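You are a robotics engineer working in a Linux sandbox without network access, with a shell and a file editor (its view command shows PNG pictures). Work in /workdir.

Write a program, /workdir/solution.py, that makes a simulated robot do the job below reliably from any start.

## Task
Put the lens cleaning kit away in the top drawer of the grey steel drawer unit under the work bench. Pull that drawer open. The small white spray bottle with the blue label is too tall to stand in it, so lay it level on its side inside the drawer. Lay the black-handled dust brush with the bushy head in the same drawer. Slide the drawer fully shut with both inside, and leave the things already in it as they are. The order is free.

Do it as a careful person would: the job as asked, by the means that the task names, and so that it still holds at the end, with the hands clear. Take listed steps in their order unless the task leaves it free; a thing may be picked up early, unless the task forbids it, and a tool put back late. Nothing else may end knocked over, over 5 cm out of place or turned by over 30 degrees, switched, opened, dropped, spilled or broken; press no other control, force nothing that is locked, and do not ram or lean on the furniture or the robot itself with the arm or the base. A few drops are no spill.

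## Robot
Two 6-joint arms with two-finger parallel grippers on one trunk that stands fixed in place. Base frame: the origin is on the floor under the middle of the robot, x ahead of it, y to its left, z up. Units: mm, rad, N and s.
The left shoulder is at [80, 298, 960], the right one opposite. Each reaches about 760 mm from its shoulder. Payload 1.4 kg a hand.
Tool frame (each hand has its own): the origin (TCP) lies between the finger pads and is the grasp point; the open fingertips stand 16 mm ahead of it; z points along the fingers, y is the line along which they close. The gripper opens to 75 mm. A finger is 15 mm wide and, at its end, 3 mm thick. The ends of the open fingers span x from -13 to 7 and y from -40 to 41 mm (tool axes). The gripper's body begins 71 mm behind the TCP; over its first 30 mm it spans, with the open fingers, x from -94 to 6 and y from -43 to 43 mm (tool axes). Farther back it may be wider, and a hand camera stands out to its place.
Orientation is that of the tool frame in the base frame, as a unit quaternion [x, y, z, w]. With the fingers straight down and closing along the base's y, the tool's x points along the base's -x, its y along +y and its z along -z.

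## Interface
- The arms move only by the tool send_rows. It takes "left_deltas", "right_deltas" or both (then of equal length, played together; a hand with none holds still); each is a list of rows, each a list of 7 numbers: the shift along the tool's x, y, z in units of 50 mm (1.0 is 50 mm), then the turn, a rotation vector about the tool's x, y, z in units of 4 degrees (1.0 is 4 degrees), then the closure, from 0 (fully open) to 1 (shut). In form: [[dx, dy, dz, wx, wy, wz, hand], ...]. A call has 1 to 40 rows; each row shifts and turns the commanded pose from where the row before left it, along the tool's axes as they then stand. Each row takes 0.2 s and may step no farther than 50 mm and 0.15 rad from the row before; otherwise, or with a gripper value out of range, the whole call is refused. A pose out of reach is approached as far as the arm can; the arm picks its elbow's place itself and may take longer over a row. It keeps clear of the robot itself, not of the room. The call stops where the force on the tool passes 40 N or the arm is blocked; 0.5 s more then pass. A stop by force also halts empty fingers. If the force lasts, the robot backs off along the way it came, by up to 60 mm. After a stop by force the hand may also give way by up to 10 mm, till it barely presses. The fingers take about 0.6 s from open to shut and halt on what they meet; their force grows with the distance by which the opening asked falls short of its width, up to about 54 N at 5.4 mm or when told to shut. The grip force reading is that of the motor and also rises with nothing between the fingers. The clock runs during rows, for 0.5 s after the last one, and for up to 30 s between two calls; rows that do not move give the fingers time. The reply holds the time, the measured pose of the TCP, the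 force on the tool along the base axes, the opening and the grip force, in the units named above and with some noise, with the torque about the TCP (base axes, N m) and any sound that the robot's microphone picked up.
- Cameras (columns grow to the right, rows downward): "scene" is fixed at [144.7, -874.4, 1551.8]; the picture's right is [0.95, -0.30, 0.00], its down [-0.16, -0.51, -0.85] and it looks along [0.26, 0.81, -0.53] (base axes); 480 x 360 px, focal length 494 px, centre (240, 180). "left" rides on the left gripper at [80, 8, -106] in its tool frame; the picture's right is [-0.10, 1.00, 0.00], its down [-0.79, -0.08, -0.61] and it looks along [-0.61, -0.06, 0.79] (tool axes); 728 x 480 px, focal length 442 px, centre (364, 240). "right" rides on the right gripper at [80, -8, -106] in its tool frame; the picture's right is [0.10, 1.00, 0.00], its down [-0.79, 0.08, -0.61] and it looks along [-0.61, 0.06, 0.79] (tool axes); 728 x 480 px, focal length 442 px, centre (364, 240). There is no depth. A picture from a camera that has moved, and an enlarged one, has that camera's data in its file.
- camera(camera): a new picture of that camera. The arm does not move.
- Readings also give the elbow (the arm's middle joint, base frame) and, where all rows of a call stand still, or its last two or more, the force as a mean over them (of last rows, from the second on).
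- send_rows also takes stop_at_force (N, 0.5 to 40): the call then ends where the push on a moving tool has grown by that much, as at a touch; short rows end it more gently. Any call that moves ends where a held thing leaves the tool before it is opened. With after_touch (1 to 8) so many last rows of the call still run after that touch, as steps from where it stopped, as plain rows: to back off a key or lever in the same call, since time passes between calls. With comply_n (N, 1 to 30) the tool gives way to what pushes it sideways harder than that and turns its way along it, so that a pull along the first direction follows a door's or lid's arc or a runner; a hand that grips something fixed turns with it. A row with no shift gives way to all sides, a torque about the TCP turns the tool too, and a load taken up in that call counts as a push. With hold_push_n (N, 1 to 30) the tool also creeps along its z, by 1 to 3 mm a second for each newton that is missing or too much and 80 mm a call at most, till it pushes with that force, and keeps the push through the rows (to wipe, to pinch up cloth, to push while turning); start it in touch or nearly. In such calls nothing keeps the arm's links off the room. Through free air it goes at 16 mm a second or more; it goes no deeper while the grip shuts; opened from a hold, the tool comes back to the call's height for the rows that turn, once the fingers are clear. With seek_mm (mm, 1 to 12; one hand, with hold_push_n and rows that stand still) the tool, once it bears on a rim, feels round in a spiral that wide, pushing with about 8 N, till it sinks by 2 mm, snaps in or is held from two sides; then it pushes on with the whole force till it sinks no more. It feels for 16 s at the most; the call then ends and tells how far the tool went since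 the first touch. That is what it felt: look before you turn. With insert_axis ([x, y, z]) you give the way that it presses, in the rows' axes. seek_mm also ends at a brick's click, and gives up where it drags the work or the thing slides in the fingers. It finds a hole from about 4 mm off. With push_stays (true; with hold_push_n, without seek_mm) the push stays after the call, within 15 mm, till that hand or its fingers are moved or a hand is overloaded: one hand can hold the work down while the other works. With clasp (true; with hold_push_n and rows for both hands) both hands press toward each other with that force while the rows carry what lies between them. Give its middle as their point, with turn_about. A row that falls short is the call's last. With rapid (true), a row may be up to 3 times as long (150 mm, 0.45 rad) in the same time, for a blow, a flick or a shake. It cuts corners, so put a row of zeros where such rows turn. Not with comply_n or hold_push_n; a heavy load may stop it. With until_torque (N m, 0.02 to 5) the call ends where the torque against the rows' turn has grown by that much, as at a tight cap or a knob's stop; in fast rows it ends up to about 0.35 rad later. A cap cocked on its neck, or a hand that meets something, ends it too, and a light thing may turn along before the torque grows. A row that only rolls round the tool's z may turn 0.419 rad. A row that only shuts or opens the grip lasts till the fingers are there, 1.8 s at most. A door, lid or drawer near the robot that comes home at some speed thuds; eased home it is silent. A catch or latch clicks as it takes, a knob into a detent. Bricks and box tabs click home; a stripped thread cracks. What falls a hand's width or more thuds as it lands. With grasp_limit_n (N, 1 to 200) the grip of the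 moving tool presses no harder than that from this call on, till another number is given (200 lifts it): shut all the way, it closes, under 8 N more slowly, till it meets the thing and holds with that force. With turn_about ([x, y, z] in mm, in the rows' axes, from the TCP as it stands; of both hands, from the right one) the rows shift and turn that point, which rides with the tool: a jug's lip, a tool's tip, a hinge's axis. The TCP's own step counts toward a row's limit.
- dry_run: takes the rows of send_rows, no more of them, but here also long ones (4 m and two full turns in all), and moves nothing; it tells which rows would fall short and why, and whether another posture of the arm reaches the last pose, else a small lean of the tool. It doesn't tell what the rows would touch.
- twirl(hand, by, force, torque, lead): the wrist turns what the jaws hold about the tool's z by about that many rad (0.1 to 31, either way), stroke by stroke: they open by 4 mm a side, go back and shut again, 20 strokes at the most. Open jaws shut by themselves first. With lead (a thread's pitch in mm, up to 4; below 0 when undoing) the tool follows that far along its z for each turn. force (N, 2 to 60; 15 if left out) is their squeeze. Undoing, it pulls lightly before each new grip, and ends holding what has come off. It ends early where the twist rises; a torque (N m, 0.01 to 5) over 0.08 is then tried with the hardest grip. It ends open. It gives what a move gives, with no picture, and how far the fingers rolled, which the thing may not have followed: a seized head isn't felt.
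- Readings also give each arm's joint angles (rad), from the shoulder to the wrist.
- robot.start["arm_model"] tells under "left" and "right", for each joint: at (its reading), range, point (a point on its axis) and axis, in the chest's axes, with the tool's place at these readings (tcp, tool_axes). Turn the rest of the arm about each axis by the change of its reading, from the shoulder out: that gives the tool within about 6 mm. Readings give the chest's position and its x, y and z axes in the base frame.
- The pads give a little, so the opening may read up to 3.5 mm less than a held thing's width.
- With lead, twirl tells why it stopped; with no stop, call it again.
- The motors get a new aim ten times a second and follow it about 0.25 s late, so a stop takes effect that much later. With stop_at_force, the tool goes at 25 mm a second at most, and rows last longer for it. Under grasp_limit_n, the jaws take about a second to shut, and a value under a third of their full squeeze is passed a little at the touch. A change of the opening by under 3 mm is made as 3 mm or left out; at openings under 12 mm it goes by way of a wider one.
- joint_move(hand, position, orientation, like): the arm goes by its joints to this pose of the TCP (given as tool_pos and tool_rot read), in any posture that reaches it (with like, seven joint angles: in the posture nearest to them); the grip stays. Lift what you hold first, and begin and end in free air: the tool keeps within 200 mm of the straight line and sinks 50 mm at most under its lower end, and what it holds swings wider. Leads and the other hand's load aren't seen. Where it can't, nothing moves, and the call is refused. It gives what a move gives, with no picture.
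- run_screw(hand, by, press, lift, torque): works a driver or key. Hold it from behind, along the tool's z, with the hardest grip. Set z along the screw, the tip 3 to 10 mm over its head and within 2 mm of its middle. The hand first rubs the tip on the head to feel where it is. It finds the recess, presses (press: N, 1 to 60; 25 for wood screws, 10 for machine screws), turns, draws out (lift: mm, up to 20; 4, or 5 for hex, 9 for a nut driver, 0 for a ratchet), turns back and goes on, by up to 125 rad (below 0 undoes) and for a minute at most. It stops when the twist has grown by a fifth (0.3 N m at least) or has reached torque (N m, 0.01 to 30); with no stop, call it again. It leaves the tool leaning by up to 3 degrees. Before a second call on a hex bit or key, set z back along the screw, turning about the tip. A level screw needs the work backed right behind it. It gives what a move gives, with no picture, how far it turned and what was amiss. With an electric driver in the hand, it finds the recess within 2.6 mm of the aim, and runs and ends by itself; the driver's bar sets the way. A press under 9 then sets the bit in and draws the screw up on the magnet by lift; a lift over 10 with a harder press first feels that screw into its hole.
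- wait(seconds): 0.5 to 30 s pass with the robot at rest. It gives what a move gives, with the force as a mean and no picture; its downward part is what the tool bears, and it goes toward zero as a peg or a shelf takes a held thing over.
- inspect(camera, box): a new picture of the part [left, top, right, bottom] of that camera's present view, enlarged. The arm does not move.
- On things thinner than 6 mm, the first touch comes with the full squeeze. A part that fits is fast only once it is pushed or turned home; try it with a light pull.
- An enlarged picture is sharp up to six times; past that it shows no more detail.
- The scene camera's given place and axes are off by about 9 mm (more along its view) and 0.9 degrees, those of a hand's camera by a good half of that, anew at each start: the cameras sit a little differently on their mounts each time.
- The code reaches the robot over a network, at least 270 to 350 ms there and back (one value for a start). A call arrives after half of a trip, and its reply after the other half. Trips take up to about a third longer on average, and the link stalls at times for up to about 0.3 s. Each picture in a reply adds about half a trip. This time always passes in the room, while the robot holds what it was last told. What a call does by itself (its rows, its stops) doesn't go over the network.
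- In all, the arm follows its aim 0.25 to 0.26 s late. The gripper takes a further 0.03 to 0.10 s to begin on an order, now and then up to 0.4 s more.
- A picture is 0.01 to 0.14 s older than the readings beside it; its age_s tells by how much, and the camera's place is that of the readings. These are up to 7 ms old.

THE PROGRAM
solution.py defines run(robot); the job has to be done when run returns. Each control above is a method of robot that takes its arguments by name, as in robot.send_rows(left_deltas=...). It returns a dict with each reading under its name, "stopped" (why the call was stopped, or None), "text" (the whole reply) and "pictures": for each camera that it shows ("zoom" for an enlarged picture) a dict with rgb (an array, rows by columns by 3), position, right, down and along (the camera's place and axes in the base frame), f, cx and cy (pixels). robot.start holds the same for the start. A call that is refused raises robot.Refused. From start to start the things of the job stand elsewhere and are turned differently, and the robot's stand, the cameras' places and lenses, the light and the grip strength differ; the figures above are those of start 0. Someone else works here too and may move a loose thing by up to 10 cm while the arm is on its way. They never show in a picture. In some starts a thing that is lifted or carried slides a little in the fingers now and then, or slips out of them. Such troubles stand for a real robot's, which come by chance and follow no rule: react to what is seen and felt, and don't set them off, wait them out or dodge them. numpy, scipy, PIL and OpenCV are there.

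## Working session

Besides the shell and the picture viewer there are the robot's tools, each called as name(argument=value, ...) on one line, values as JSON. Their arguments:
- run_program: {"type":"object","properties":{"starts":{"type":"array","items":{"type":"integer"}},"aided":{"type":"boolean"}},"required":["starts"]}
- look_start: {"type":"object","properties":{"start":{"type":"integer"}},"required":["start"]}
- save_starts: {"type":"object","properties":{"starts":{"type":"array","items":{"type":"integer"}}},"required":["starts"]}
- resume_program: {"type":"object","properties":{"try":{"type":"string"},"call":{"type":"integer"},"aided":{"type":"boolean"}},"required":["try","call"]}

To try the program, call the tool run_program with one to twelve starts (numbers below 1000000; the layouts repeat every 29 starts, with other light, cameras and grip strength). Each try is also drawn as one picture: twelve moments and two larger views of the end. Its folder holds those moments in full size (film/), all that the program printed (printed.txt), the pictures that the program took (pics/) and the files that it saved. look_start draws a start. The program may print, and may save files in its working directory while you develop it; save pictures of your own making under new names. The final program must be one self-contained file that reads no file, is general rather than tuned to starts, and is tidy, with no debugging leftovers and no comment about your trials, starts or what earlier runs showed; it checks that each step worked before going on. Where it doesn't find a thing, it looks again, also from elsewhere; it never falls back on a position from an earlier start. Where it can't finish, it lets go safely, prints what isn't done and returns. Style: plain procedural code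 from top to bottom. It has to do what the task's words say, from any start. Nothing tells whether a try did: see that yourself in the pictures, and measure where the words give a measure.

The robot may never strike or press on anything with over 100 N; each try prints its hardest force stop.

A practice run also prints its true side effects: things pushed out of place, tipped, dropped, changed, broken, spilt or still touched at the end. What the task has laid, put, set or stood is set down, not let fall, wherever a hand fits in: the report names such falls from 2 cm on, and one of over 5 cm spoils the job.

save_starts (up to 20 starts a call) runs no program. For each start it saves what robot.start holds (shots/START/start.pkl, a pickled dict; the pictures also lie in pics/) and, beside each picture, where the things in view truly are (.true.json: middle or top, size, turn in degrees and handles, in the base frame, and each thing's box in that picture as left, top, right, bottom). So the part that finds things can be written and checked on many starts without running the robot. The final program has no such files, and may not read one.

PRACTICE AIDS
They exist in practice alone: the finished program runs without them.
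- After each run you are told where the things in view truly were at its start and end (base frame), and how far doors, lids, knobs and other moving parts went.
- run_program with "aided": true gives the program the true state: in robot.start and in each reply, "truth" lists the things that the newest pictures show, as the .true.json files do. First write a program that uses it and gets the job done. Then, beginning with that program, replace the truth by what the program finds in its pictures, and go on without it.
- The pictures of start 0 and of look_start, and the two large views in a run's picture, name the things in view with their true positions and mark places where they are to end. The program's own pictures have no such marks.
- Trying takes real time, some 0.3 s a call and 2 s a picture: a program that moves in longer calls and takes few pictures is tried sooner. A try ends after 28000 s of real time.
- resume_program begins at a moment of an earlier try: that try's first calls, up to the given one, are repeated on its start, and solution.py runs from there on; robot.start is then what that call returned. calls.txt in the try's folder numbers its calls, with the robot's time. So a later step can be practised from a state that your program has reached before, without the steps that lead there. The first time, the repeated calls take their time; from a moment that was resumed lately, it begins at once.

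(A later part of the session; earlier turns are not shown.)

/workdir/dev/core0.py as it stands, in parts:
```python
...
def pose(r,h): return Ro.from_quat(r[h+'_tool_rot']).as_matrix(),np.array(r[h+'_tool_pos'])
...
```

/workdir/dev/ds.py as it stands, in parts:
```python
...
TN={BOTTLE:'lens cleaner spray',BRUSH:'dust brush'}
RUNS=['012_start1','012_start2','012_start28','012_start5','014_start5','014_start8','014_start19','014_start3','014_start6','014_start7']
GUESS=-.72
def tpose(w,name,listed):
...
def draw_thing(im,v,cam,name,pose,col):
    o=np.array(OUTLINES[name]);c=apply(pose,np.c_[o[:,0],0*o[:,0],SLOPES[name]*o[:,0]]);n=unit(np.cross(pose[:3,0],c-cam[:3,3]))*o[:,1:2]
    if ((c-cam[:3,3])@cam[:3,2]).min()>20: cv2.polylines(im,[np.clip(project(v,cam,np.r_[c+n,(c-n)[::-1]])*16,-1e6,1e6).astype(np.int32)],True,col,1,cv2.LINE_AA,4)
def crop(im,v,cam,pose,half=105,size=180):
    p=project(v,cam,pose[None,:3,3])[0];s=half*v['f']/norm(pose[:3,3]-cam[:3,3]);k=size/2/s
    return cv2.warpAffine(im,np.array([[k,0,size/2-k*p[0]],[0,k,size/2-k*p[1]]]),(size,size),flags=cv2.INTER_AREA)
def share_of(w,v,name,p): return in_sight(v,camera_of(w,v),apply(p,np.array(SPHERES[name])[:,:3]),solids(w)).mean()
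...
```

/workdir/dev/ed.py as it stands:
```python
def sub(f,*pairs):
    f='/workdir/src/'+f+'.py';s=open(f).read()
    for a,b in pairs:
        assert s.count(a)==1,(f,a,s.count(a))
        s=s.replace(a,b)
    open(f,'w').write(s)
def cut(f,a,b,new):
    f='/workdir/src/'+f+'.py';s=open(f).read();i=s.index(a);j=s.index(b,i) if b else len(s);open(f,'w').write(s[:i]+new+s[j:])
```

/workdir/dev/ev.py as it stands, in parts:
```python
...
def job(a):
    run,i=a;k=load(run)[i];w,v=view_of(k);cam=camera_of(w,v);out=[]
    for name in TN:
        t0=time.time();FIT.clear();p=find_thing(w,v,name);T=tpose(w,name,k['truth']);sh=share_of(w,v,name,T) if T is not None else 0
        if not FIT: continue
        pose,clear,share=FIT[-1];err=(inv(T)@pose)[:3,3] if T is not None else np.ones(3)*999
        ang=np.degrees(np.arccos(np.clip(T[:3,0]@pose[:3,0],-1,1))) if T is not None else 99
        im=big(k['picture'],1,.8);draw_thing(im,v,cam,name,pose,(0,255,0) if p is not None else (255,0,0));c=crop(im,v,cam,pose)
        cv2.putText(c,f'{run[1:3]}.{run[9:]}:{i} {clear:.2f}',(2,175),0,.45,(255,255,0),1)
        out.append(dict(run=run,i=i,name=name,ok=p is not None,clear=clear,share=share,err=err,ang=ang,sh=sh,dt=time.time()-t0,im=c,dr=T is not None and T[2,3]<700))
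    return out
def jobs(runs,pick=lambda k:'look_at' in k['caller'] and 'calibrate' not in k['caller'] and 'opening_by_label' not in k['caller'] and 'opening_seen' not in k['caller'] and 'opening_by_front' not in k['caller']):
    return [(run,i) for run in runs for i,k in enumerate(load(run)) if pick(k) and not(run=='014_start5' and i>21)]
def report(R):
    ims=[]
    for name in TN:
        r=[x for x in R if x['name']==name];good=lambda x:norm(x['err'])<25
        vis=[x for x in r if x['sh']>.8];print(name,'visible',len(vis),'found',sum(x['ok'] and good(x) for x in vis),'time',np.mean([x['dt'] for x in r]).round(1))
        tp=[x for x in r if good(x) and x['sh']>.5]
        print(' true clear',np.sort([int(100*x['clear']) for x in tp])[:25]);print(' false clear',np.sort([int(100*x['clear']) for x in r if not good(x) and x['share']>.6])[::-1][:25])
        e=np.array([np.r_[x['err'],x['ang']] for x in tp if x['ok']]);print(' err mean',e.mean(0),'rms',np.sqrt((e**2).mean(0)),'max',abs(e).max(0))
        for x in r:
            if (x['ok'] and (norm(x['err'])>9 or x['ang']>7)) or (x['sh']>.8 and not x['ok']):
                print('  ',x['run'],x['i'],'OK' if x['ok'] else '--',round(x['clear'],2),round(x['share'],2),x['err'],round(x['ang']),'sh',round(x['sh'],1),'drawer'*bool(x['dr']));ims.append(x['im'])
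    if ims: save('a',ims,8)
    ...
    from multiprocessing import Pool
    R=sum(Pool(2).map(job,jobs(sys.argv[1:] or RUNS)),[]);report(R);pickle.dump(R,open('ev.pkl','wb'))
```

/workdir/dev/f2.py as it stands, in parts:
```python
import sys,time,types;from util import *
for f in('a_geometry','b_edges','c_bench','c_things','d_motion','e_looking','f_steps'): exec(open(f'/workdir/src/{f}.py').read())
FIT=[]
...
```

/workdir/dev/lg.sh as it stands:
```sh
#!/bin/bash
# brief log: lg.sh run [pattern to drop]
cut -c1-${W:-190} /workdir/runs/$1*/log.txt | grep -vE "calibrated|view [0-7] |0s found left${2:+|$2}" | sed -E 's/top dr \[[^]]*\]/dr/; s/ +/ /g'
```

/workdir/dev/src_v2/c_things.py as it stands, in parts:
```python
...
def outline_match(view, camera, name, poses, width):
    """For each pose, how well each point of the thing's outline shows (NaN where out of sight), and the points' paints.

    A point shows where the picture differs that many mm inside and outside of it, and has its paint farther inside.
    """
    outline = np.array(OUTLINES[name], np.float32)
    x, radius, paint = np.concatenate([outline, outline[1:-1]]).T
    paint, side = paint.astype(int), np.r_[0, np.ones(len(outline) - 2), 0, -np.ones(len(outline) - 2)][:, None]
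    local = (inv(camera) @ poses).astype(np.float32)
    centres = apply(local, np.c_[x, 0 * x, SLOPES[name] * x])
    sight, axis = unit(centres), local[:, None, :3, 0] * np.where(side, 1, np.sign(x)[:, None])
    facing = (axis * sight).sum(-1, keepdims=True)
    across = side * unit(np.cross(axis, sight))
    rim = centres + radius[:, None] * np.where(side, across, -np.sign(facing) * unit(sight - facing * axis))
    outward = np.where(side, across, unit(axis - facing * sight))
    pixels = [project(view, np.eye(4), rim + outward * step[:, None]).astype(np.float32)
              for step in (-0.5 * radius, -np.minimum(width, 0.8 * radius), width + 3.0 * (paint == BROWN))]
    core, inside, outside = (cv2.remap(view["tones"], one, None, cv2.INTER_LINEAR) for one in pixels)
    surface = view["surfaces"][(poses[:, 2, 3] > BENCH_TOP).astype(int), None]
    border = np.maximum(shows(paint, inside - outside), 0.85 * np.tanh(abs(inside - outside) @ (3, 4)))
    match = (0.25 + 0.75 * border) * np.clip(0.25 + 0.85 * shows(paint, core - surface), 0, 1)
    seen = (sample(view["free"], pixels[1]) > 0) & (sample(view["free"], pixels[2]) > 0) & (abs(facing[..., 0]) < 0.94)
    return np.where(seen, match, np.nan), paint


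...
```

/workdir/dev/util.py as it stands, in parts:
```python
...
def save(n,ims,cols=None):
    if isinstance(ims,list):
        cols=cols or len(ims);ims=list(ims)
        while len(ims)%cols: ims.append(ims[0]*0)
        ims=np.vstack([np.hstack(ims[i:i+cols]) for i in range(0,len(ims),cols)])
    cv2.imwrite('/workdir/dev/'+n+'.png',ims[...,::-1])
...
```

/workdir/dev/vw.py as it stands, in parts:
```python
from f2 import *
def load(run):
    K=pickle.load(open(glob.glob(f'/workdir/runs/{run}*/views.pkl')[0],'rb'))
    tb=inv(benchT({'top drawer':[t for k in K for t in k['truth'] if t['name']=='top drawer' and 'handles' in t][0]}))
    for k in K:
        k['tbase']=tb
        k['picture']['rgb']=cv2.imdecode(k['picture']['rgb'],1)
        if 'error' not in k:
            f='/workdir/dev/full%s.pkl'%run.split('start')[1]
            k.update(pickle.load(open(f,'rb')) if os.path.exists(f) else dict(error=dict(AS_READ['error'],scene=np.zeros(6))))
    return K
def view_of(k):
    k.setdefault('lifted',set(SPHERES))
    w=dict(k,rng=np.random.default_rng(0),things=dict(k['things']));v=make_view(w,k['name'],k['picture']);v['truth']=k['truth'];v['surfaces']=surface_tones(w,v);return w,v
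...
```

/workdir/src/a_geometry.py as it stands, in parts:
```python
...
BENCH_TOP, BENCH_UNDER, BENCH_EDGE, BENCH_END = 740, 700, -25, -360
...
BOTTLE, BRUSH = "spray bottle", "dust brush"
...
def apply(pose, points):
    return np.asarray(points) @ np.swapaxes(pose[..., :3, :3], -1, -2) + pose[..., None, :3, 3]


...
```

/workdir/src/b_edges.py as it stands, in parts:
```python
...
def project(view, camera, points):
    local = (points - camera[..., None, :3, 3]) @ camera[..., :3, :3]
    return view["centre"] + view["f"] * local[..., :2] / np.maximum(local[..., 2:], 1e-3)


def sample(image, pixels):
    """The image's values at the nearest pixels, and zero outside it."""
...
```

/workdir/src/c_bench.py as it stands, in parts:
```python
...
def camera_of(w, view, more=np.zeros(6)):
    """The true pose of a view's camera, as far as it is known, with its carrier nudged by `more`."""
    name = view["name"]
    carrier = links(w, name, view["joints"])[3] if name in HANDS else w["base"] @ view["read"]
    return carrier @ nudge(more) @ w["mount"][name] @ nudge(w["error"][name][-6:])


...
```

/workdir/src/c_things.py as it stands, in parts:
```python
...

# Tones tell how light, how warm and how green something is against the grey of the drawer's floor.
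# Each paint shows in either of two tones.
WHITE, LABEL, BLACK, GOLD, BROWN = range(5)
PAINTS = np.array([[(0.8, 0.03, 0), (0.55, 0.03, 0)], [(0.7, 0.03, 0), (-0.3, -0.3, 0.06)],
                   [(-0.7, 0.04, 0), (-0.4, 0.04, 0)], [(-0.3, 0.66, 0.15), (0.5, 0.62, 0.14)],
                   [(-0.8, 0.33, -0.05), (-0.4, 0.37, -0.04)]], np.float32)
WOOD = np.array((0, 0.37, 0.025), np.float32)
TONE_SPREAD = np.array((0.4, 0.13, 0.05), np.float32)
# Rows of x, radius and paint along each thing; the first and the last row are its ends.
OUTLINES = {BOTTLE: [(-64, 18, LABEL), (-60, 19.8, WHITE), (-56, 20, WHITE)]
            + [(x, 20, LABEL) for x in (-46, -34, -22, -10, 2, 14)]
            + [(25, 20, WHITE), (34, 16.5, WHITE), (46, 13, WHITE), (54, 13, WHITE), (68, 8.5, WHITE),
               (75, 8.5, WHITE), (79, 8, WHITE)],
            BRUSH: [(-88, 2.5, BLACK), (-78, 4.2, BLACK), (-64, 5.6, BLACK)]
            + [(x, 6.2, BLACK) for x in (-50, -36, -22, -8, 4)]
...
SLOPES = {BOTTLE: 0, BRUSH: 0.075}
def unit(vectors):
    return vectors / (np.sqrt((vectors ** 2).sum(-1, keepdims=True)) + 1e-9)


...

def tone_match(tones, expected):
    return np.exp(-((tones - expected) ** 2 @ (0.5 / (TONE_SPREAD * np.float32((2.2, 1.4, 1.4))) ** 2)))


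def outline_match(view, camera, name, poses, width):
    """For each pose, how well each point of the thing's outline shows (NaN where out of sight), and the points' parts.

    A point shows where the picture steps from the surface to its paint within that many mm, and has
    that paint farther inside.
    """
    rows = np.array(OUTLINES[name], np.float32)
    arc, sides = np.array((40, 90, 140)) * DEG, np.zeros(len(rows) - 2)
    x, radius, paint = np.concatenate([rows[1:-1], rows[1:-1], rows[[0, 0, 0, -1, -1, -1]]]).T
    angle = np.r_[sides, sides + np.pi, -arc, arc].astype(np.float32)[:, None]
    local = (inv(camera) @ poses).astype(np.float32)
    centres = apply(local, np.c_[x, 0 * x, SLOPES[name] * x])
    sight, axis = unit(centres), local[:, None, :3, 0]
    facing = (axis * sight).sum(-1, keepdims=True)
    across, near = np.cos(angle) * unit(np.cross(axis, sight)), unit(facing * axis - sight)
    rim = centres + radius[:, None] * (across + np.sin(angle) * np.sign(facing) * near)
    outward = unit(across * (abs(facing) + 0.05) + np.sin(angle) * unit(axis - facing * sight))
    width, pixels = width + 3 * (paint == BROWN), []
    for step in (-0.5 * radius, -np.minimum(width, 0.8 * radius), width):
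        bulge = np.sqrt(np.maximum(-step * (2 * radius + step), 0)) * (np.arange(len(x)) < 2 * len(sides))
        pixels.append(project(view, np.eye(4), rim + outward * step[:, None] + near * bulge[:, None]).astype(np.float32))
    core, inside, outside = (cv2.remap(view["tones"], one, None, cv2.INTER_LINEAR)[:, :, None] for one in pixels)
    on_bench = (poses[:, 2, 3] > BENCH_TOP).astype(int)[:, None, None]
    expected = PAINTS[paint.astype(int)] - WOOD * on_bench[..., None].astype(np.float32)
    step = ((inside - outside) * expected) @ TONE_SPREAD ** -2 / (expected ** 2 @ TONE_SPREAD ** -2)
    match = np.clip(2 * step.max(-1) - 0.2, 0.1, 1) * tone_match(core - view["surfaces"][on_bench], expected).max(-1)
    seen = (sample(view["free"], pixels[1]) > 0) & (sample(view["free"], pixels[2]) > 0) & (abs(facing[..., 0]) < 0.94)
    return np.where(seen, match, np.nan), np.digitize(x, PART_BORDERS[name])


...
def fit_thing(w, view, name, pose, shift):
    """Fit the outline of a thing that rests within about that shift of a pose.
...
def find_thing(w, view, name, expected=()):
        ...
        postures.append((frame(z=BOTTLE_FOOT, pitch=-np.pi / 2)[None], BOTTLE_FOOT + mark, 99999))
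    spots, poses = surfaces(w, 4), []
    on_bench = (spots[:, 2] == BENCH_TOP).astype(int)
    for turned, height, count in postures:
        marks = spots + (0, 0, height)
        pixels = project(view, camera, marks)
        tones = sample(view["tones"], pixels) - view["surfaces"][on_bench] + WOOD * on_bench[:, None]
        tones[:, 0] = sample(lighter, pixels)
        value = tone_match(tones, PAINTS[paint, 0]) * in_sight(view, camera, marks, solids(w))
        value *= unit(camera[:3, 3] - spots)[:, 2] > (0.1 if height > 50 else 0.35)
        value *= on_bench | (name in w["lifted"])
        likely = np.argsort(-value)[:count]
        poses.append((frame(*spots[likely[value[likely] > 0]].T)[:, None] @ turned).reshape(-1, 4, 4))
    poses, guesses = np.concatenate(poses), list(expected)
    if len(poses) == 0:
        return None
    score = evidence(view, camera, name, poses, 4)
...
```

```bash
cd /workdir/dev; export OMP_NUM_THREADS=1; cat > d3.py <<'E'
from ev import *
np.set_printoptions(precision=2,suppress=True,linewidth=200)
ims=[]
for run in ['015_start9','015_start13','015_start15']:
  K=load(run);n=0
  for i,k in enumerate(K):
    if 'locate' not in k['caller']: continue
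    w,v=view_of(k);cam=camera_of(w,v);name=BOTTLE;T=tpose(w,name,k['truth'])
    if T is None or share_of(w,v,name,T)<.9 or n>3: continue
    n+=1;im=big(k['picture'],1,1)
    q,c,s=fit_thing(w,v,name,T,5);fin=2.2*norm(q[:3,3]-cam[:3,3])/v['f']
    print(run,i,round(c,2),(inv(T)@q)[:3,3],''.join('-' if np.isnan(x) else str(int(x*9.99)) for x in outline_match(v,cam,name,q[None],fin)[0][0]),'facing %.2f'%(unit(T[:3,3]-cam[:3,3])@T[:3,0]),v['surfaces'][1])
    draw_thing(im,v,cam,name,q,(255,0,0));ims.append(crop(im,v,cam,q,100,330))
save('a',ims,4)
E
python3 d3.py
```

```text
015_start9 14 0.36 [-1.54  2.71 -3.27] 6776776895999900000001904989---302 facing -0.92 [4.62 0.43 0.04]
015_start9 15 0.78 [-0.34 -2.21 -1.06] 7999999999999965456563636499930989 facing -0.73 [4.73 0.4  0.04]
015_start9 16 0.45 [-2.6  -0.31 -1.37] 0000000003010088899999999999018652 facing -0.61 [4.75 0.4  0.04]
015_start9 17 0.5 [-0.48  0.03 -5.8 ] 0000000032040699999999999999004856 facing -0.81 [4.68 0.45 0.04]
015_start13 12 0.35 [1.17 1.5  1.41] 8950000095999987002040929968074--- facing -0.82 [4.72 0.32 0.03]
015_start13 13 0.44 [-1.93 -0.58 -1.68] 9540049999999-00000000431228600-03 facing -0.74 [4.86 0.36 0.03]
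015_start13 16 0.52 [0.32 1.73 6.65] 3774677689799989300000959888591999 facing -0.65 [4.82 0.33 0.02]
015_start13 17 0.31 [-1.9   1.55  1.54] 8810085089676701000000210112610469 facing -0.61 [4.84 0.37 0.02]
015_start15 11 0.43 [-0.09 -2.78 -9.69] 7834446399788822212212451124334888 facing -0.69 [4.79 0.27 0.03]
015_start15 16 0.23 [-3.86 -7.11 -4.89] 3511223277676600000000110000311857 facing -0.74 [4.86 0.24 0.02]
015_start15 18 0.47 [-0.22 -4.35 -8.06] 7813333299888811111122431115752778 facing -0.71 [4.76 0.26 0.02]
015_start15 21 0.22 [-3.07 -5.53 -7.04] 5512233368465600000000000001400333 facing -0.59 [4.89 0.22 0.02]
```

View /workdir/dev/a.png

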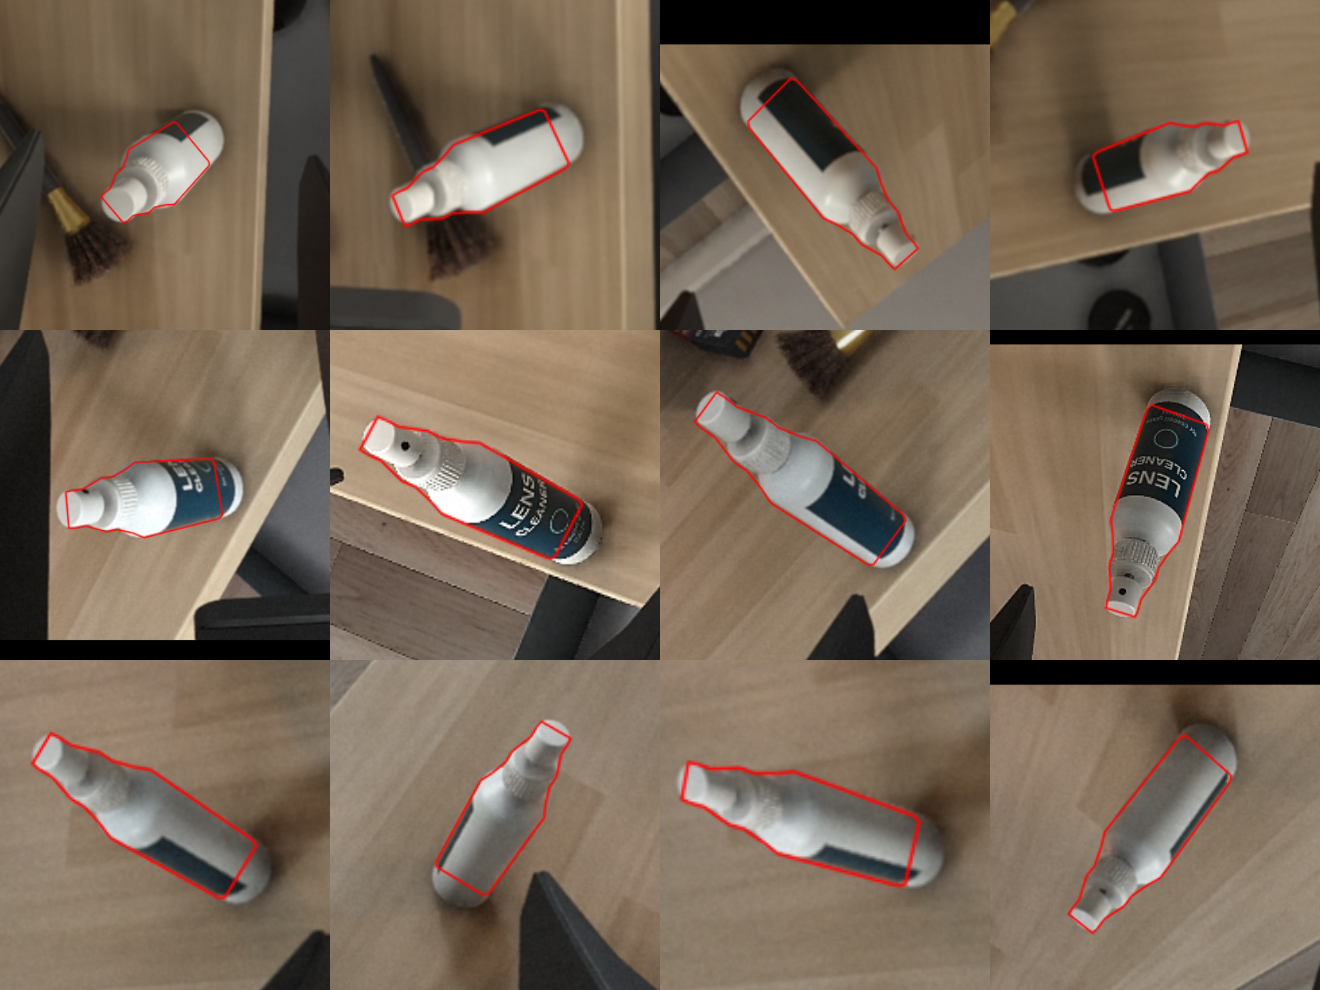

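```bash
cd /workdir/dev; export OMP_NUM_THREADS=1; python3 - <<'E'
s=open('ds.py').read()
s=s.replace("'014_start7']","'014_start7']+[os.path.basename(os.path.dirname(f)) for f in sorted(glob.glob('/workdir/runs/015*/views.pkl'))]")
open('ds.py','w').write(s)
s=open('vw.py').read()
s=s.replace("def load(run):\n    K=pickle.load(open(glob.glob(f'/workdir/runs/{run}*/views.pkl')[0],'rb'))","import functools\n@functools.lru_cache(2)\ndef load(run):\n    K=pickle.load(open(f'/workdir/runs/{run}/views.pkl','rb'))")
open('vw.py','w').write(s)
E
cat > st.py <<'E'
from ev import *
np.set_printoptions(precision=2,suppress=True,linewidth=200)
def job(a):
    run,i=a;k=load(run)[i];w,v=view_of(k);cam=camera_of(w,v);out=[]
    for name in TN:
        T=tpose(w,name,k['truth'])
        if T is None or share_of(w,v,name,T)<.9: continue
        p,clear,share=fit_thing(w,v,name,T,5)
        if clear<.3: continue
        o=np.array(OUTLINES[name])[1:-1];cc=apply(p,np.c_[o[:,0],0*o[:,0],SLOPES[name]*o[:,0]]);n=unit(np.cross(p[:3,0],cc-cam[:3,3]));near=np.cross(p[:3,0],n)
        for s in(-1,1):
            px=project(v,cam,cc+o[:,1:2]*(.5*s*n+.866*near));t=sample(v['tones'],px)-v['surfaces'][int(p[2,3]>700)]
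            out+=list(np.c_[0*o[:,2]+(p[2,3]>700),o[:,2],t][sample(v['free'],px)>0])
    return out
if __name__=='__main__':
    from multiprocessing import Pool
    R=np.array(sum(Pool(2).map(job,jobs(RUNS)),[]))
    for b in(0,1):
        for p in range(5):
            x=R[(R[:,0]==b)&(R[:,1]==p),2:];print(b,p,len(x),*np.percentile(x,(2,10,50,90,98),axis=0).T)
E
python3 st.py
```

```text
0 0 300 [0.05 0.34 0.65 0.9  1.05] [-0.03 -0.01  0.03  0.08  0.12] [-0.03 -0.01  0.01  0.02  0.02]
0 1 227 [-1.17 -1.03  0.01  0.72  1.  ] [-0.71 -0.5  -0.09  0.04  0.14] [-0.02 -0.01  0.03  0.12  0.16]
0 2 182 [-1.26 -1.06 -0.61 -0.14  0.44] [-0.05 -0.02  0.03  0.08  0.13] [-0.04 -0.03 -0.01  0.01  0.02]
0 3 104 [-0.57 -0.46 -0.1   0.53  1.  ] [0.39 0.52 0.69 0.8  0.87] [0.08 0.11 0.15 0.17 0.2 ]
0 4 78 [-1.77 -1.49 -0.95 -0.54 -0.33] [0.18 0.27 0.36 0.43 0.47] [-0.09 -0.07 -0.05 -0.02  0.  ]
1 0 1175 [-0.47  0.    0.49  0.72  0.8 ] [-0.42 -0.38 -0.33 -0.22 -0.05] [-0.04 -0.03 -0.02 -0.01 -0.  ]
1 1 885 [-1.32 -0.96 -0.2   0.58  0.68] [-1.1  -0.84 -0.37 -0.27 -0.09] [-0.04 -0.02 -0.01  0.07  0.16]
1 2 1316 [-1.21 -0.98 -0.72 -0.25  0.44] [-0.36 -0.34 -0.29 -0.21 -0.05] [-0.06 -0.04 -0.03 -0.02  0.01]
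1 3 751 [-0.68 -0.44 -0.16  0.06  0.33] [-0.03  0.18  0.3   0.42  0.57] [0.01 0.08 0.12 0.14 0.15]
1 4 546 [-1.67 -1.36 -1.05 -0.75 -0.46] [-0.08 -0.04  0.02  0.09  0.12] [-0.11 -0.1  -0.08 -0.05 -0.03]
```

```bash
cd /workdir/dev; export OMP_NUM_THREADS=1; python3 - <<'E'
exec(open('ed.py').read())
cut('c_things','# Tones tell','# Rows of x','''# Tones tell how light, how warm and how green something is against the grey of the drawer's floor.
# Each paint has a range of them, from shade to full light. The label covers only half of the bottle.
WHITE, LABEL, BLACK, GOLD, BROWN = range(5)
PAINTS = np.array([[(0.35, -0.04, -0.01), (1.5, 0.1, 0.02)], [(-1, -0.65, -0.01), (1.5, 0.08, 0.13)],
                   [(-1.1, -0.02, -0.03), (-0.05, 0.1, 0.01)], [(-0.45, 0.52, 0.11), (0.7, 0.85, 0.18)],
                   [(-1.5, 0.27, -0.08), (-0.45, 0.44, -0.025)]], np.float32)
WOOD = np.array((0.35, 0.35, 0.025), np.float32)
TONE_SPREAD = np.array((0.4, 0.1, 0.035), np.float32)
CLEAR_STEP = np.array((0.3, 0.15, 0.08), np.float32)
''')
cut('c_things','def tone_match','def outline_match','''def tone_match(tones, low, high):
    return np.exp(-((tones - np.clip(tones, low, high)) ** 2 @ (0.5 / TONE_SPREAD ** 2)))


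''')
cut('c_things','    core, inside, outside =','    seen = (sample','''    core, inside, outside = (cv2.remap(view["tones"], one, None, cv2.INTER_LINEAR) for one in pixels)
    on_bench = (poses[:, 2, 3] > BENCH_TOP).astype(np.int8)[:, None]
    low, high = (PAINTS[paint.astype(int), end] - WOOD * on_bench[..., None] for end in (0, 1))
    step = np.clip(inside - outside, np.minimum(low - TONE_SPREAD / 2, 0), np.maximum(high + TONE_SPREAD / 2, 0))
    match = np.clip(1.3 * np.sqrt(step ** 2 @ CLEAR_STEP ** -2) - 0.3, 0.1, 1)
    match *= tone_match(core - view["surfaces"][on_bench], low, high)
''')
sub('c_things',('tone_match(tones, PAINTS[paint, 0])','tone_match(tones, *[PAINTS[paint].mean(0)] * 2)'))
s=open('ev.py').read()
s=s.replace("dr=T is not None","ded='examine' in k['caller'],fd=pose[2,3]<700,dr=T is not None")
s=s.replace("good=lambda x:norm(x['err'])<25","good=lambda x:norm(x['err'])<30 and x['ang']<30")
s=s.replace("print(' true clear',","print(' dedicated',np.sort([int(100*x['clear']) for x in tp if x['ded'] and x['sh']>.99])[:25]);print(' false in drawer',np.sort([int(100*x['clear']) for x in r if not good(x) and x['share']>.6 and x['fd']])[::-1][:25]);print(' true clear',")
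s=s.replace("norm(x['err'])>9 or x['ang']>7","norm(x['err'])>18 or x['ang']>9").replace("(x['sh']>.8 and not x['ok'])","(x['sh']>.99 and not x['ok'])")
s=s.replace("and not(run=='014_start5' and i>21)","and not(run=='014_start5' and i>21) and not (run=='012_start5' and i in(9,10))")
s=s.replace("Pool(2).map(job,jobs(sys.argv[1:] or RUNS))","Pool(2).map(job,jobs(sys.argv[1:] or RUNS),8)").replace("    for name in TN:\n        t0","    w['lifted']=set(TN)\n    for name in TN:\n        t0")
open('ev.py','w').write(s)
E
time python3 ev.py
```

```text
spray bottle visible 111 found 95 time 1.1
 dedicated [50 62 63 69 71 73 74 77 78 78 81 83 83 84 86 88 89 91 91 92 95 95 96 97 97]
 false in drawer [73 72 69 64 62 59 57 56 55 54 54 53 53 52 51 51 49 49 48 47 47 44 44 44 43]
 true clear [46 50 62 63 69 69 71 73 74 74 77 77 78 78 78 79 81 81 81 81 81 83 83 83 83]
 false clear [89 87 83 82 81 79 75 73 72 72 69 69 64 62 62 59 58 58 57 56 56 55 54 54 54]
 err mean [-0.3 -0.7 -1.9  0.4] rms [2.3 4.2 4.  1. ] max [ 7.5 11.2 12.8  7.1]
   012_start1 10 OK 0.76 0.74 [-48.1  23.6 -28.5] 90 sh 0.3 
   012_start1 21 OK 0.54 1.0 [-220.7 -299.3 -196.4] 138 sh 1.0 
   012_start1 23 OK 0.73 0.94 [-448.1 -175.7 -197.9] 59 sh 0.0 
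   012_start2 10 OK 0.84 0.68 [ -45.6   40.4 -115.2] 90 sh 0.5 
   012_start28 13 OK 0.53 1.0 [-242.5   60.3  416.3] 90 sh 0.0 
   012_start5 18 OK 0.54 1.0 [ 43.9 525.1 199. ] 84 sh 0.0 drawer
   014_start3 8 OK 0.82 0.85 [-44.   51.8 -24.7] 91 sh 0.8 
   014_start6 11 OK 0.57 0.62 [-241.2   60.8  313.8] 90 sh 0.0 
   015_start10 9 OK 0.64 0.85 [-239.3 -347.1  111.3] 89 sh 0.0 
   015_start10 10 OK 0.51 0.85 [-240.6 -378.2  120.6] 90 sh 0.0 
   015_start10 21 OK 0.56 1.0 [-184.    68.    -0.6] 15 sh 0.0 drawer
   015_start12 20 OK 0.72 0.74 [ 269.  -471.4  198.5] 144 sh 0.0 drawer
   015_start13 11 OK 0.52 0.91 [-241.4   67.3   35.2] 90 sh 0.2 
   015_start13 19 OK 0.8 0.88 [-46.   71.9  -3.1] 90 sh 0.8 
   015_start13 22 OK 0.82 0.94 [-41.   54.4   5.8] 89 sh 0.8 
   015_start13 24 OK 0.88 1.0 [-42.2  79.  -68.3] 89 sh 1.0 
   015_start14 18 OK 0.58 1.0 [ -43.7 -139.7   12.1] 90 sh 1.0 
   015_start14 21 -- 0.44 1.0 [-241.1 -231.6  313.2] 90 sh 1.0 
   015_start14 24 OK 0.62 1.0 [-45.1 -80.2  -7.6] 90 sh 1.0 
   015_start14 25 -- 0.4 0.97 [-43.9 -74.1   4.6] 90 sh 1.0 
   015_start14 34 OK 0.6 1.0 [-240.2 -149.1  265.8] 90 sh 1.0 
   015_start14 35 -- 0.46 1.0 [-2.3 -2.3 -1.5] 0 sh 1.0 
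   015_start14 37 -- 0.41 1.0 [-197.5 -122.6  325.6] 0 sh 1.0 
   015_start14 47 OK 0.62 1.0 [76.3 21.1 -3.4] 152 sh 0.8 drawer
   015_start14 49 OK 0.56 1.0 [126.4  16.8  -0.1] 168 sh 0.3 drawer
   015_start15 15 OK 0.89 0.76 [-43.3  33.6 -72.2] 90 sh 0.7 
   015_start15 16 OK 0.7 0.74 [-239.9  -78.7  328.8] 90 sh 1.0 
   015_start15 22 OK 0.69 0.88 [-44.   59.8 -33.9] 90 sh 0.8 
   015_start15 25 OK 0.56 1.0 [-42.9  60.7  -3.1] 90 sh 1.0 
   015_start5 22 OK 0.51 0.74 [279.2 414.2 196.8] 7 sh 0.0 drawer
   015_start9 10 OK 0.54 0.74 [-196.5 -159.    97.5] 0 sh 0.0 
   015_start9 18 OK 0.72 1.0 [-241.  -140.4   44.6] 90 sh 0.2 
   015_start9 19 OK 0.52 1.0 [-240.3 -161.9   71.6] 90 sh 0.3 
   015_start9 20 OK 0.55 1.0 [-197.5 -164.7   68.8] 0 sh 0.0 
   015_start9 24 OK 0.59 0.74 [ -47.1 -124.5 -236.8] 89 sh 0.0 
dust brush visible 115 found 110 time 1.0
 dedicated [43 59 78 81 81 82 83 86 86 88 90 90 91 95 95 96 97 97 97 98 98 99 99 99 99]
 false in drawer [25 20 19 19 17 17 16 16 16 15]
 true clear [43 59 62 64 67 69 78 78 79 80 81 81 82 83 85 85 86 86 86 87 88 90 90 91 91]
 false clear [53 51 50 48 46 39 37 36 30 30 29 28 25 20 19 19 17 17 16 16 16 15 15 12]
 err mean [ 2.7  1.2 -1.   1.4] rms [5.6 4.9 1.6 1.9] max [17.  13.3  4.4  5.8]
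   012_start1 21 -- 0.64 0.26 [99.9 21.5  0.2] 33 sh 1.0 
   014_start5 21 OK 0.99 1.0 [17.  13.3 -1.6] 3 sh 1.0 
   015_start14 18 -- 0.44 1.0 [ -8.5 -15.8  -0.6] 12 sh 1.0 
   015_start14 29 OK 0.53 1.0 [-182.5  151.2   -1.4] 74 sh 0.1 
   015_start14 31 OK 0.51 1.0 [-190.1  154.8   -1.8] 59 sh 0.0 
   015_start14 42 OK 0.5 1.0 [-178.7  154.2   -0.5] 65 sh 0.3 
   015_start5 17 OK 1.0 1.0 [15.6 10.4 -0.8] 0 sh 1.0 
   015_start9 15 -- 0.4 0.85 [ -24.7 -160.4   -2.5] 68 sh 1.0 
real	3m41.180s
user	6m59.782s
sys	0m7.730s
```

View /workdir/dev/a.png

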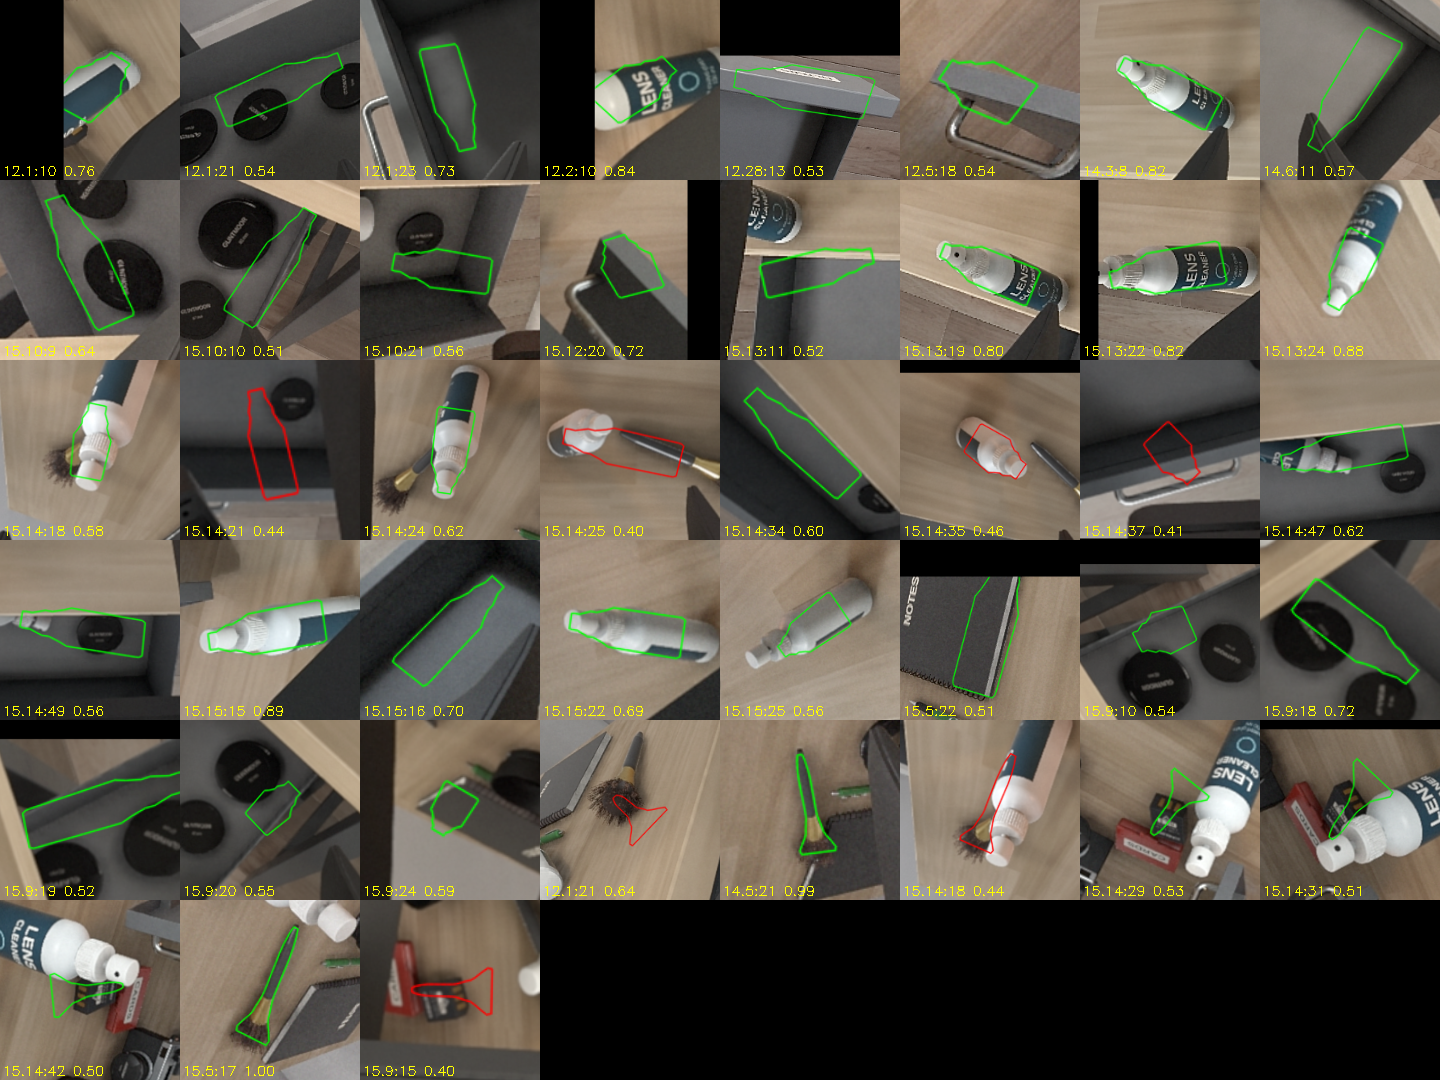

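```bash
cd /workdir; W=150 dev/lg.sh 015_start14 "creep|fit dust" | sed -E 's/F \[[^]]*\] w/w/' | sed -n '8,125p'
```

```text
103s detour right w 39.8
 view 8 right dr 277.0 lens c [103.9 106.6 801. ] 0 dust b [ 87.2 -40.9 756. ] 0
123s front right 279 137.5 expected 283.0 w 74.8
123s stroke left 22 [-236. 0. 629.] [-249.7 0. 629. ] w 75.0
151s gripped left [-2.6 0.2 -1.2] w 19.9
152s moved left [ 9.7 -0.7 0.2] w 19.6
154s eased left 285.6 w 19.8
 view 9 left dr 277.5 lens c [103.9 106.6 801. ] 0 dust b [ 87.2 -40.9 756. ] 0
165s front left 280 121.9 expected 285.6 w 74.8
165s stroke left 22 [-237. 0. 629.] [-250.3 0. 629. ] w 74.8
179s gripped left [-3. -0.5 -1.5] w 19.9
180s moved left [ 9.8 0.7 -0.1] w 19.6
182s eased left 287.0 w 19.8
 view 10 left dr 279.3 lens c [103.9 106.6 801. ] 0 dust b [ 87.2 -40.9 756. ] 0
193s front left 282 114.8 expected 287.0 w 74.8
 view 11 left dr 279.3 lens c [103.9 106.6 801. ] 0 dust b [ 87.2 -40.9 756. ] 0
 view 12 right dr 279.3 lens c [103.9 106.6 801. ] 0 dust b [ 87.2 -40.9 756. ] 0
207s floor right 2 97.6 132.0 w 74.8
 view 13 left dr 279.3 lens c [103.9 106.6 801. ] 0 dust b [ 87.2 -40.9 756. ] 0
 fit spray bottle [109.4 105.8 804.8] stands 0.51 1.0
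 view 14 right dr 279.3 lens c [103.9 106.6 801. ] 0 dust b [ 87.2 -40.9 756. ] 0
 fit spray bottle [103.9 112.3 802.5] stands 0.63 1.0
222s examined right spray bottle [-5.5 6.6 -2.4] w 74.8
 view 15 right dr 279.3 lens c [103.9 106.6 801. ] 0 dust b [ 87.2 -40.9 756. ] 0
229s examined right dust brush [-2.6 5. -0.5] w 74.8
229s survey left 0.1 ['spray bottle', 'dust brush'] w 74.8
 view 16 right dr 279.3 lens c [103.9 106.6 801. ] 0 dust b [ 87.2 -40.9 756. ] 0
 fit spray bottle [106.1 112.5 803.7] stands 0.49 1.0
243s examined right spray bottle None w 74.8
 view 17 right dr 279.3 lens c [103.9 106.6 801. ] 0 dust b [ 87.2 -40.9 756. ] 0
 fit spray bottle [112.5 104.2 803.3] stands 0.66 0.82
 view 18 left dr 279.3 lens c [103.9 106.6 801. ] 0 dust b [ 87.2 -40.9 756. ] 0
 fit spray bottle [ 96.4 12.5 760.3] lies 0.38 1.0
262s examined left spray bottle None w 74.8
262s survey right 0.1 ['dust brush'] w 74.8
 view 19 right dr 279.3 lens c [103.9 106.6 801. ] 0 dust b [ 87.2 -40.9 756. ] 0
 fit spray bottle [ 266.7 -224.5 760.1] lies 0.66 0.32
268s survey right 0.0 ['dust brush'] w 74.8
 view 20 left dr 279.3 lens c [103.9 106.6 801. ] 0 dust b [ 87.2 -40.9 756. ] 0
 fit spray bottle [117.1 61.1 757.2] lies 0.48 1.0
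278s survey left 0.5 ['dust brush'] w 74.8
 view 21 left dr 279.3 lens c [103.9 106.6 801. ] 0 dust b [ 87.2 -40.9 756. ] 0
 fit spray bottle [ 188. -370.8 761.7] lies 0.53 0.35
290s survey left 0.4 ['dust brush'] w 74.8
 view 22 right dr 279.3 lens c [103.9 106.6 801. ] 0 dust b [ 87.2 -40.9 756. ] 0
 fit spray bottle [108.1 109. 804.3] stands 0.73 1.0
 view 23 left dr 279.3 lens c [103.9 106.6 801. ] 0 dust b [ 87.2 -40.9 756. ] 0
 fit spray bottle [130.6 19.2 758.7] lies 0.35 1.0
308s examined left spray bottle None w 74.8
308s survey right 0.1 ['dust brush'] w 74.8
 view 24 left dr 279.3 lens c [103.9 106.6 801. ] 0 dust b [ 87.2 -40.9 756. ] 0
 fit spray bottle [111.9 26.1 759. ] lies 0.47 1.0
314s survey left 0.0 ['dust brush'] w 74.8
 view 25 left dr 279.3 lens c [103.9 106.6 801. ] 0 dust b [ 87.2 -40.9 756. ] 0
 fit spray bottle [115.2 92.8 803.5] stands 0.51 0.32
323s survey left 0.3 ['dust brush'] w 74.8
 view 26 right dr 279.3 lens c [103.9 106.6 801. ] 0 dust b [ 87.2 -40.9 756. ] 0
 fit spray bottle [ 97.2 107.4 807.7] stands 0.77 0.5
343s survey right 0.1 ['dust brush'] w 74.8
 view 27 left dr 279.3 lens c [103.9 106.6 801. ] 0 dust b [ 87.2 -40.9 756. ] 0
 fit spray bottle [109.6 101.6 804.4] stands 0.66 1.0
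 view 28 right dr 279.3 lens c [103.9 106.6 801. ] 0 dust b [ 87.2 -40.9 756. ] 0
 fit spray bottle [107.3 112.3 804.9] stands 0.72 1.0
356s examined right spray bottle [-2.4 10.7 0.5] w 74.8
356s survey left 0.0 ['dust brush', 'spray bottle'] w 74.8
 view 29 right dr 279.3 lens c [103.9 106.6 801. ] 0 dust b [ 87.2 -40.9 756. ] 0
 fit spray bottle [108.5 111.6 804.8] stands 0.83 1.0
371s examined right spray bottle [ 1.2 -0.7 -0.1] w 74.8
371s plan right spray bottle 15.6 along 0.0 tilt -32.0 lean 0.0 off 0.0 w 74.8
 view 30 right dr 279.3 lens c [103.9 106.6 801. ] 0 dust b [ 87.2 -40.9 756. ] 0
378s closed in right [ 0.4 -2.8 0.8] 25.052488 73.5 w 74.8
 view 31 right dr 279.3 lens c [103.9 106.6 801. ] 0 dust b [ 87.2 -40.9 756. ] 0
 fit spray bottle [123.7 112.8 798.8] stands 0.66 1.0
384s examined right spray bottle [15.2 1.2 -6. ] w 74.8
384s plan right spray bottle 9.6 along 0.0 tilt -32.0 lean 0.0 off 0.0 w 74.8
 view 32 right dr 279.3 lens c [103.9 106.6 801. ] 0 dust b [ 87.2 -40.9 756. ] 0
392s closed in right [ 1.8 -2.2 -8.9] 16.836697 76.5 w 74.8
404s gripped right [ 0.7 -0.8 2.1] w 45.8
404s TROUBLE left the spray bottle isn't between the fingers w 74.8
 view 33 right dr 279.3 lens c [ 99.3 125.4 801. ] 0 dust b [ 87.2 -40.9 756. ] 0
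 fit spray bottle [102.3 129.8 803.4] stands 0.81 0.97
 view 34 left dr 279.3 lens c [ 99.3 125.4 801. ] 0 dust b [ 87.2 -40.9 756. ] 0
 fit spray bottle [-22.8 -73.2 760.2] lies 0.34 1.0
425s examined left spray bottle None w 74.8
425s survey right 0.0 ['dust brush'] w 74.8
 view 35 left dr 279.3 lens c [ 99.3 125.4 801. ] 0 dust b [ 87.2 -40.9 756. ] 0
 fit spray bottle [ 196.2 -361.6 760.2] lies 0.49 0.76
432s survey left 0.5 ['dust brush'] w 74.8
 view 36 right dr 279.3 lens c [ 99.3 125.4 801. ] 0 dust b [ 87.2 -40.9 756. ] 0
 fit spray bottle [ 248.3 -242.1 759.9] lies 0.31 0.47
445s survey right 0.2 ['dust brush'] w 74.8
 view 37 left dr 279.3 lens c [ 99.3 125.4 801. ] 0 dust b [ 87.2 -40.9 756. ] 0
 fit spray bottle [ 68.4 44.4 803.7] stands 0.0 0.0
451s survey left 0.4 ['dust brush'] w 74.8
 view 38 left dr 279.3 lens c [ 99.3 125.4 801. ] 0 dust b [ 87.2 -40.9 756. ] 0
 fit spray bottle [ 99.9 122.6 803.1] stands 0.84 1.0
 view 39 right dr 279.3 lens c [ 99.3 125.4 801. ] 0 dust b [ 87.2 -40.9 756. ] 0
 fit spray bottle [103.3 127.5 802.7] stands 0.78 1.0
464s examined right spray bottle [ 3.3 4.9 -0.4] w 74.8
464s survey left 0.1 ['dust brush', 'spray bottle'] w 74.8
 view 40 right dr 279.3 lens c [ 99.3 125.4 801. ] 0 dust b [ 87.2 -40.9 756. ] 0
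 fit spray bottle [103.8 128.4 804.8] stands 0.74 1.0
480s examined right spray bottle [0.5 0.9 2. ] w 74.8
480s plan right spray bottle 15.2 along 0.0 tilt -25.0 lean 0.0 off 0.0 w 74.8
 view 41 right dr 279.3 lens c [ 99.3 125.4 801. ] 0 dust b [ 87.2 -40.9 756. ] 0
487s closed in right [-2.3 1.5 11.2] 11.276038 76.5 w 74.8
 view 42 right dr 279.3 lens c [ 99.3 125.4 801. ] 0 dust b [ 87.2 -40.9 756. ] 0
 fit spray bottle [112. 122. 803.6] stands 0.68 1.0
494s examined right spray bottle [ 8.2 -6.4 -1.1] w 74.8
494s plan right spray bottle 10.4 along 0.0 tilt -25.0 lean 0.0 off 0.0 w 74.8
 view 43 right dr 279.3 lens c [ 99.3 125.4 801. ] 0 dust b [ 87.2 -40.9 756. ] 0
502s closed in right [-0.8 8.4 -1.8] 12.6847925 76.5 w 74.8
514s gripped right [0.7 0.1 0.6] w 37.5
520s berth right 29.2 [-103. -10. 563.] -112.5 w 37.5
553s touched right -2.9 w 37.5
 view 44 right dr 279.3 lens c [-109.9 -10.7 563. ] 90 dust b [ 87.2 -40.9 756. ] 0
 fit spray bottle [-108.7 -16. 562.4] lies 0.67 1.0
569s examined right spray bottle [-5.7 -6. -0.6] w 75.0
```

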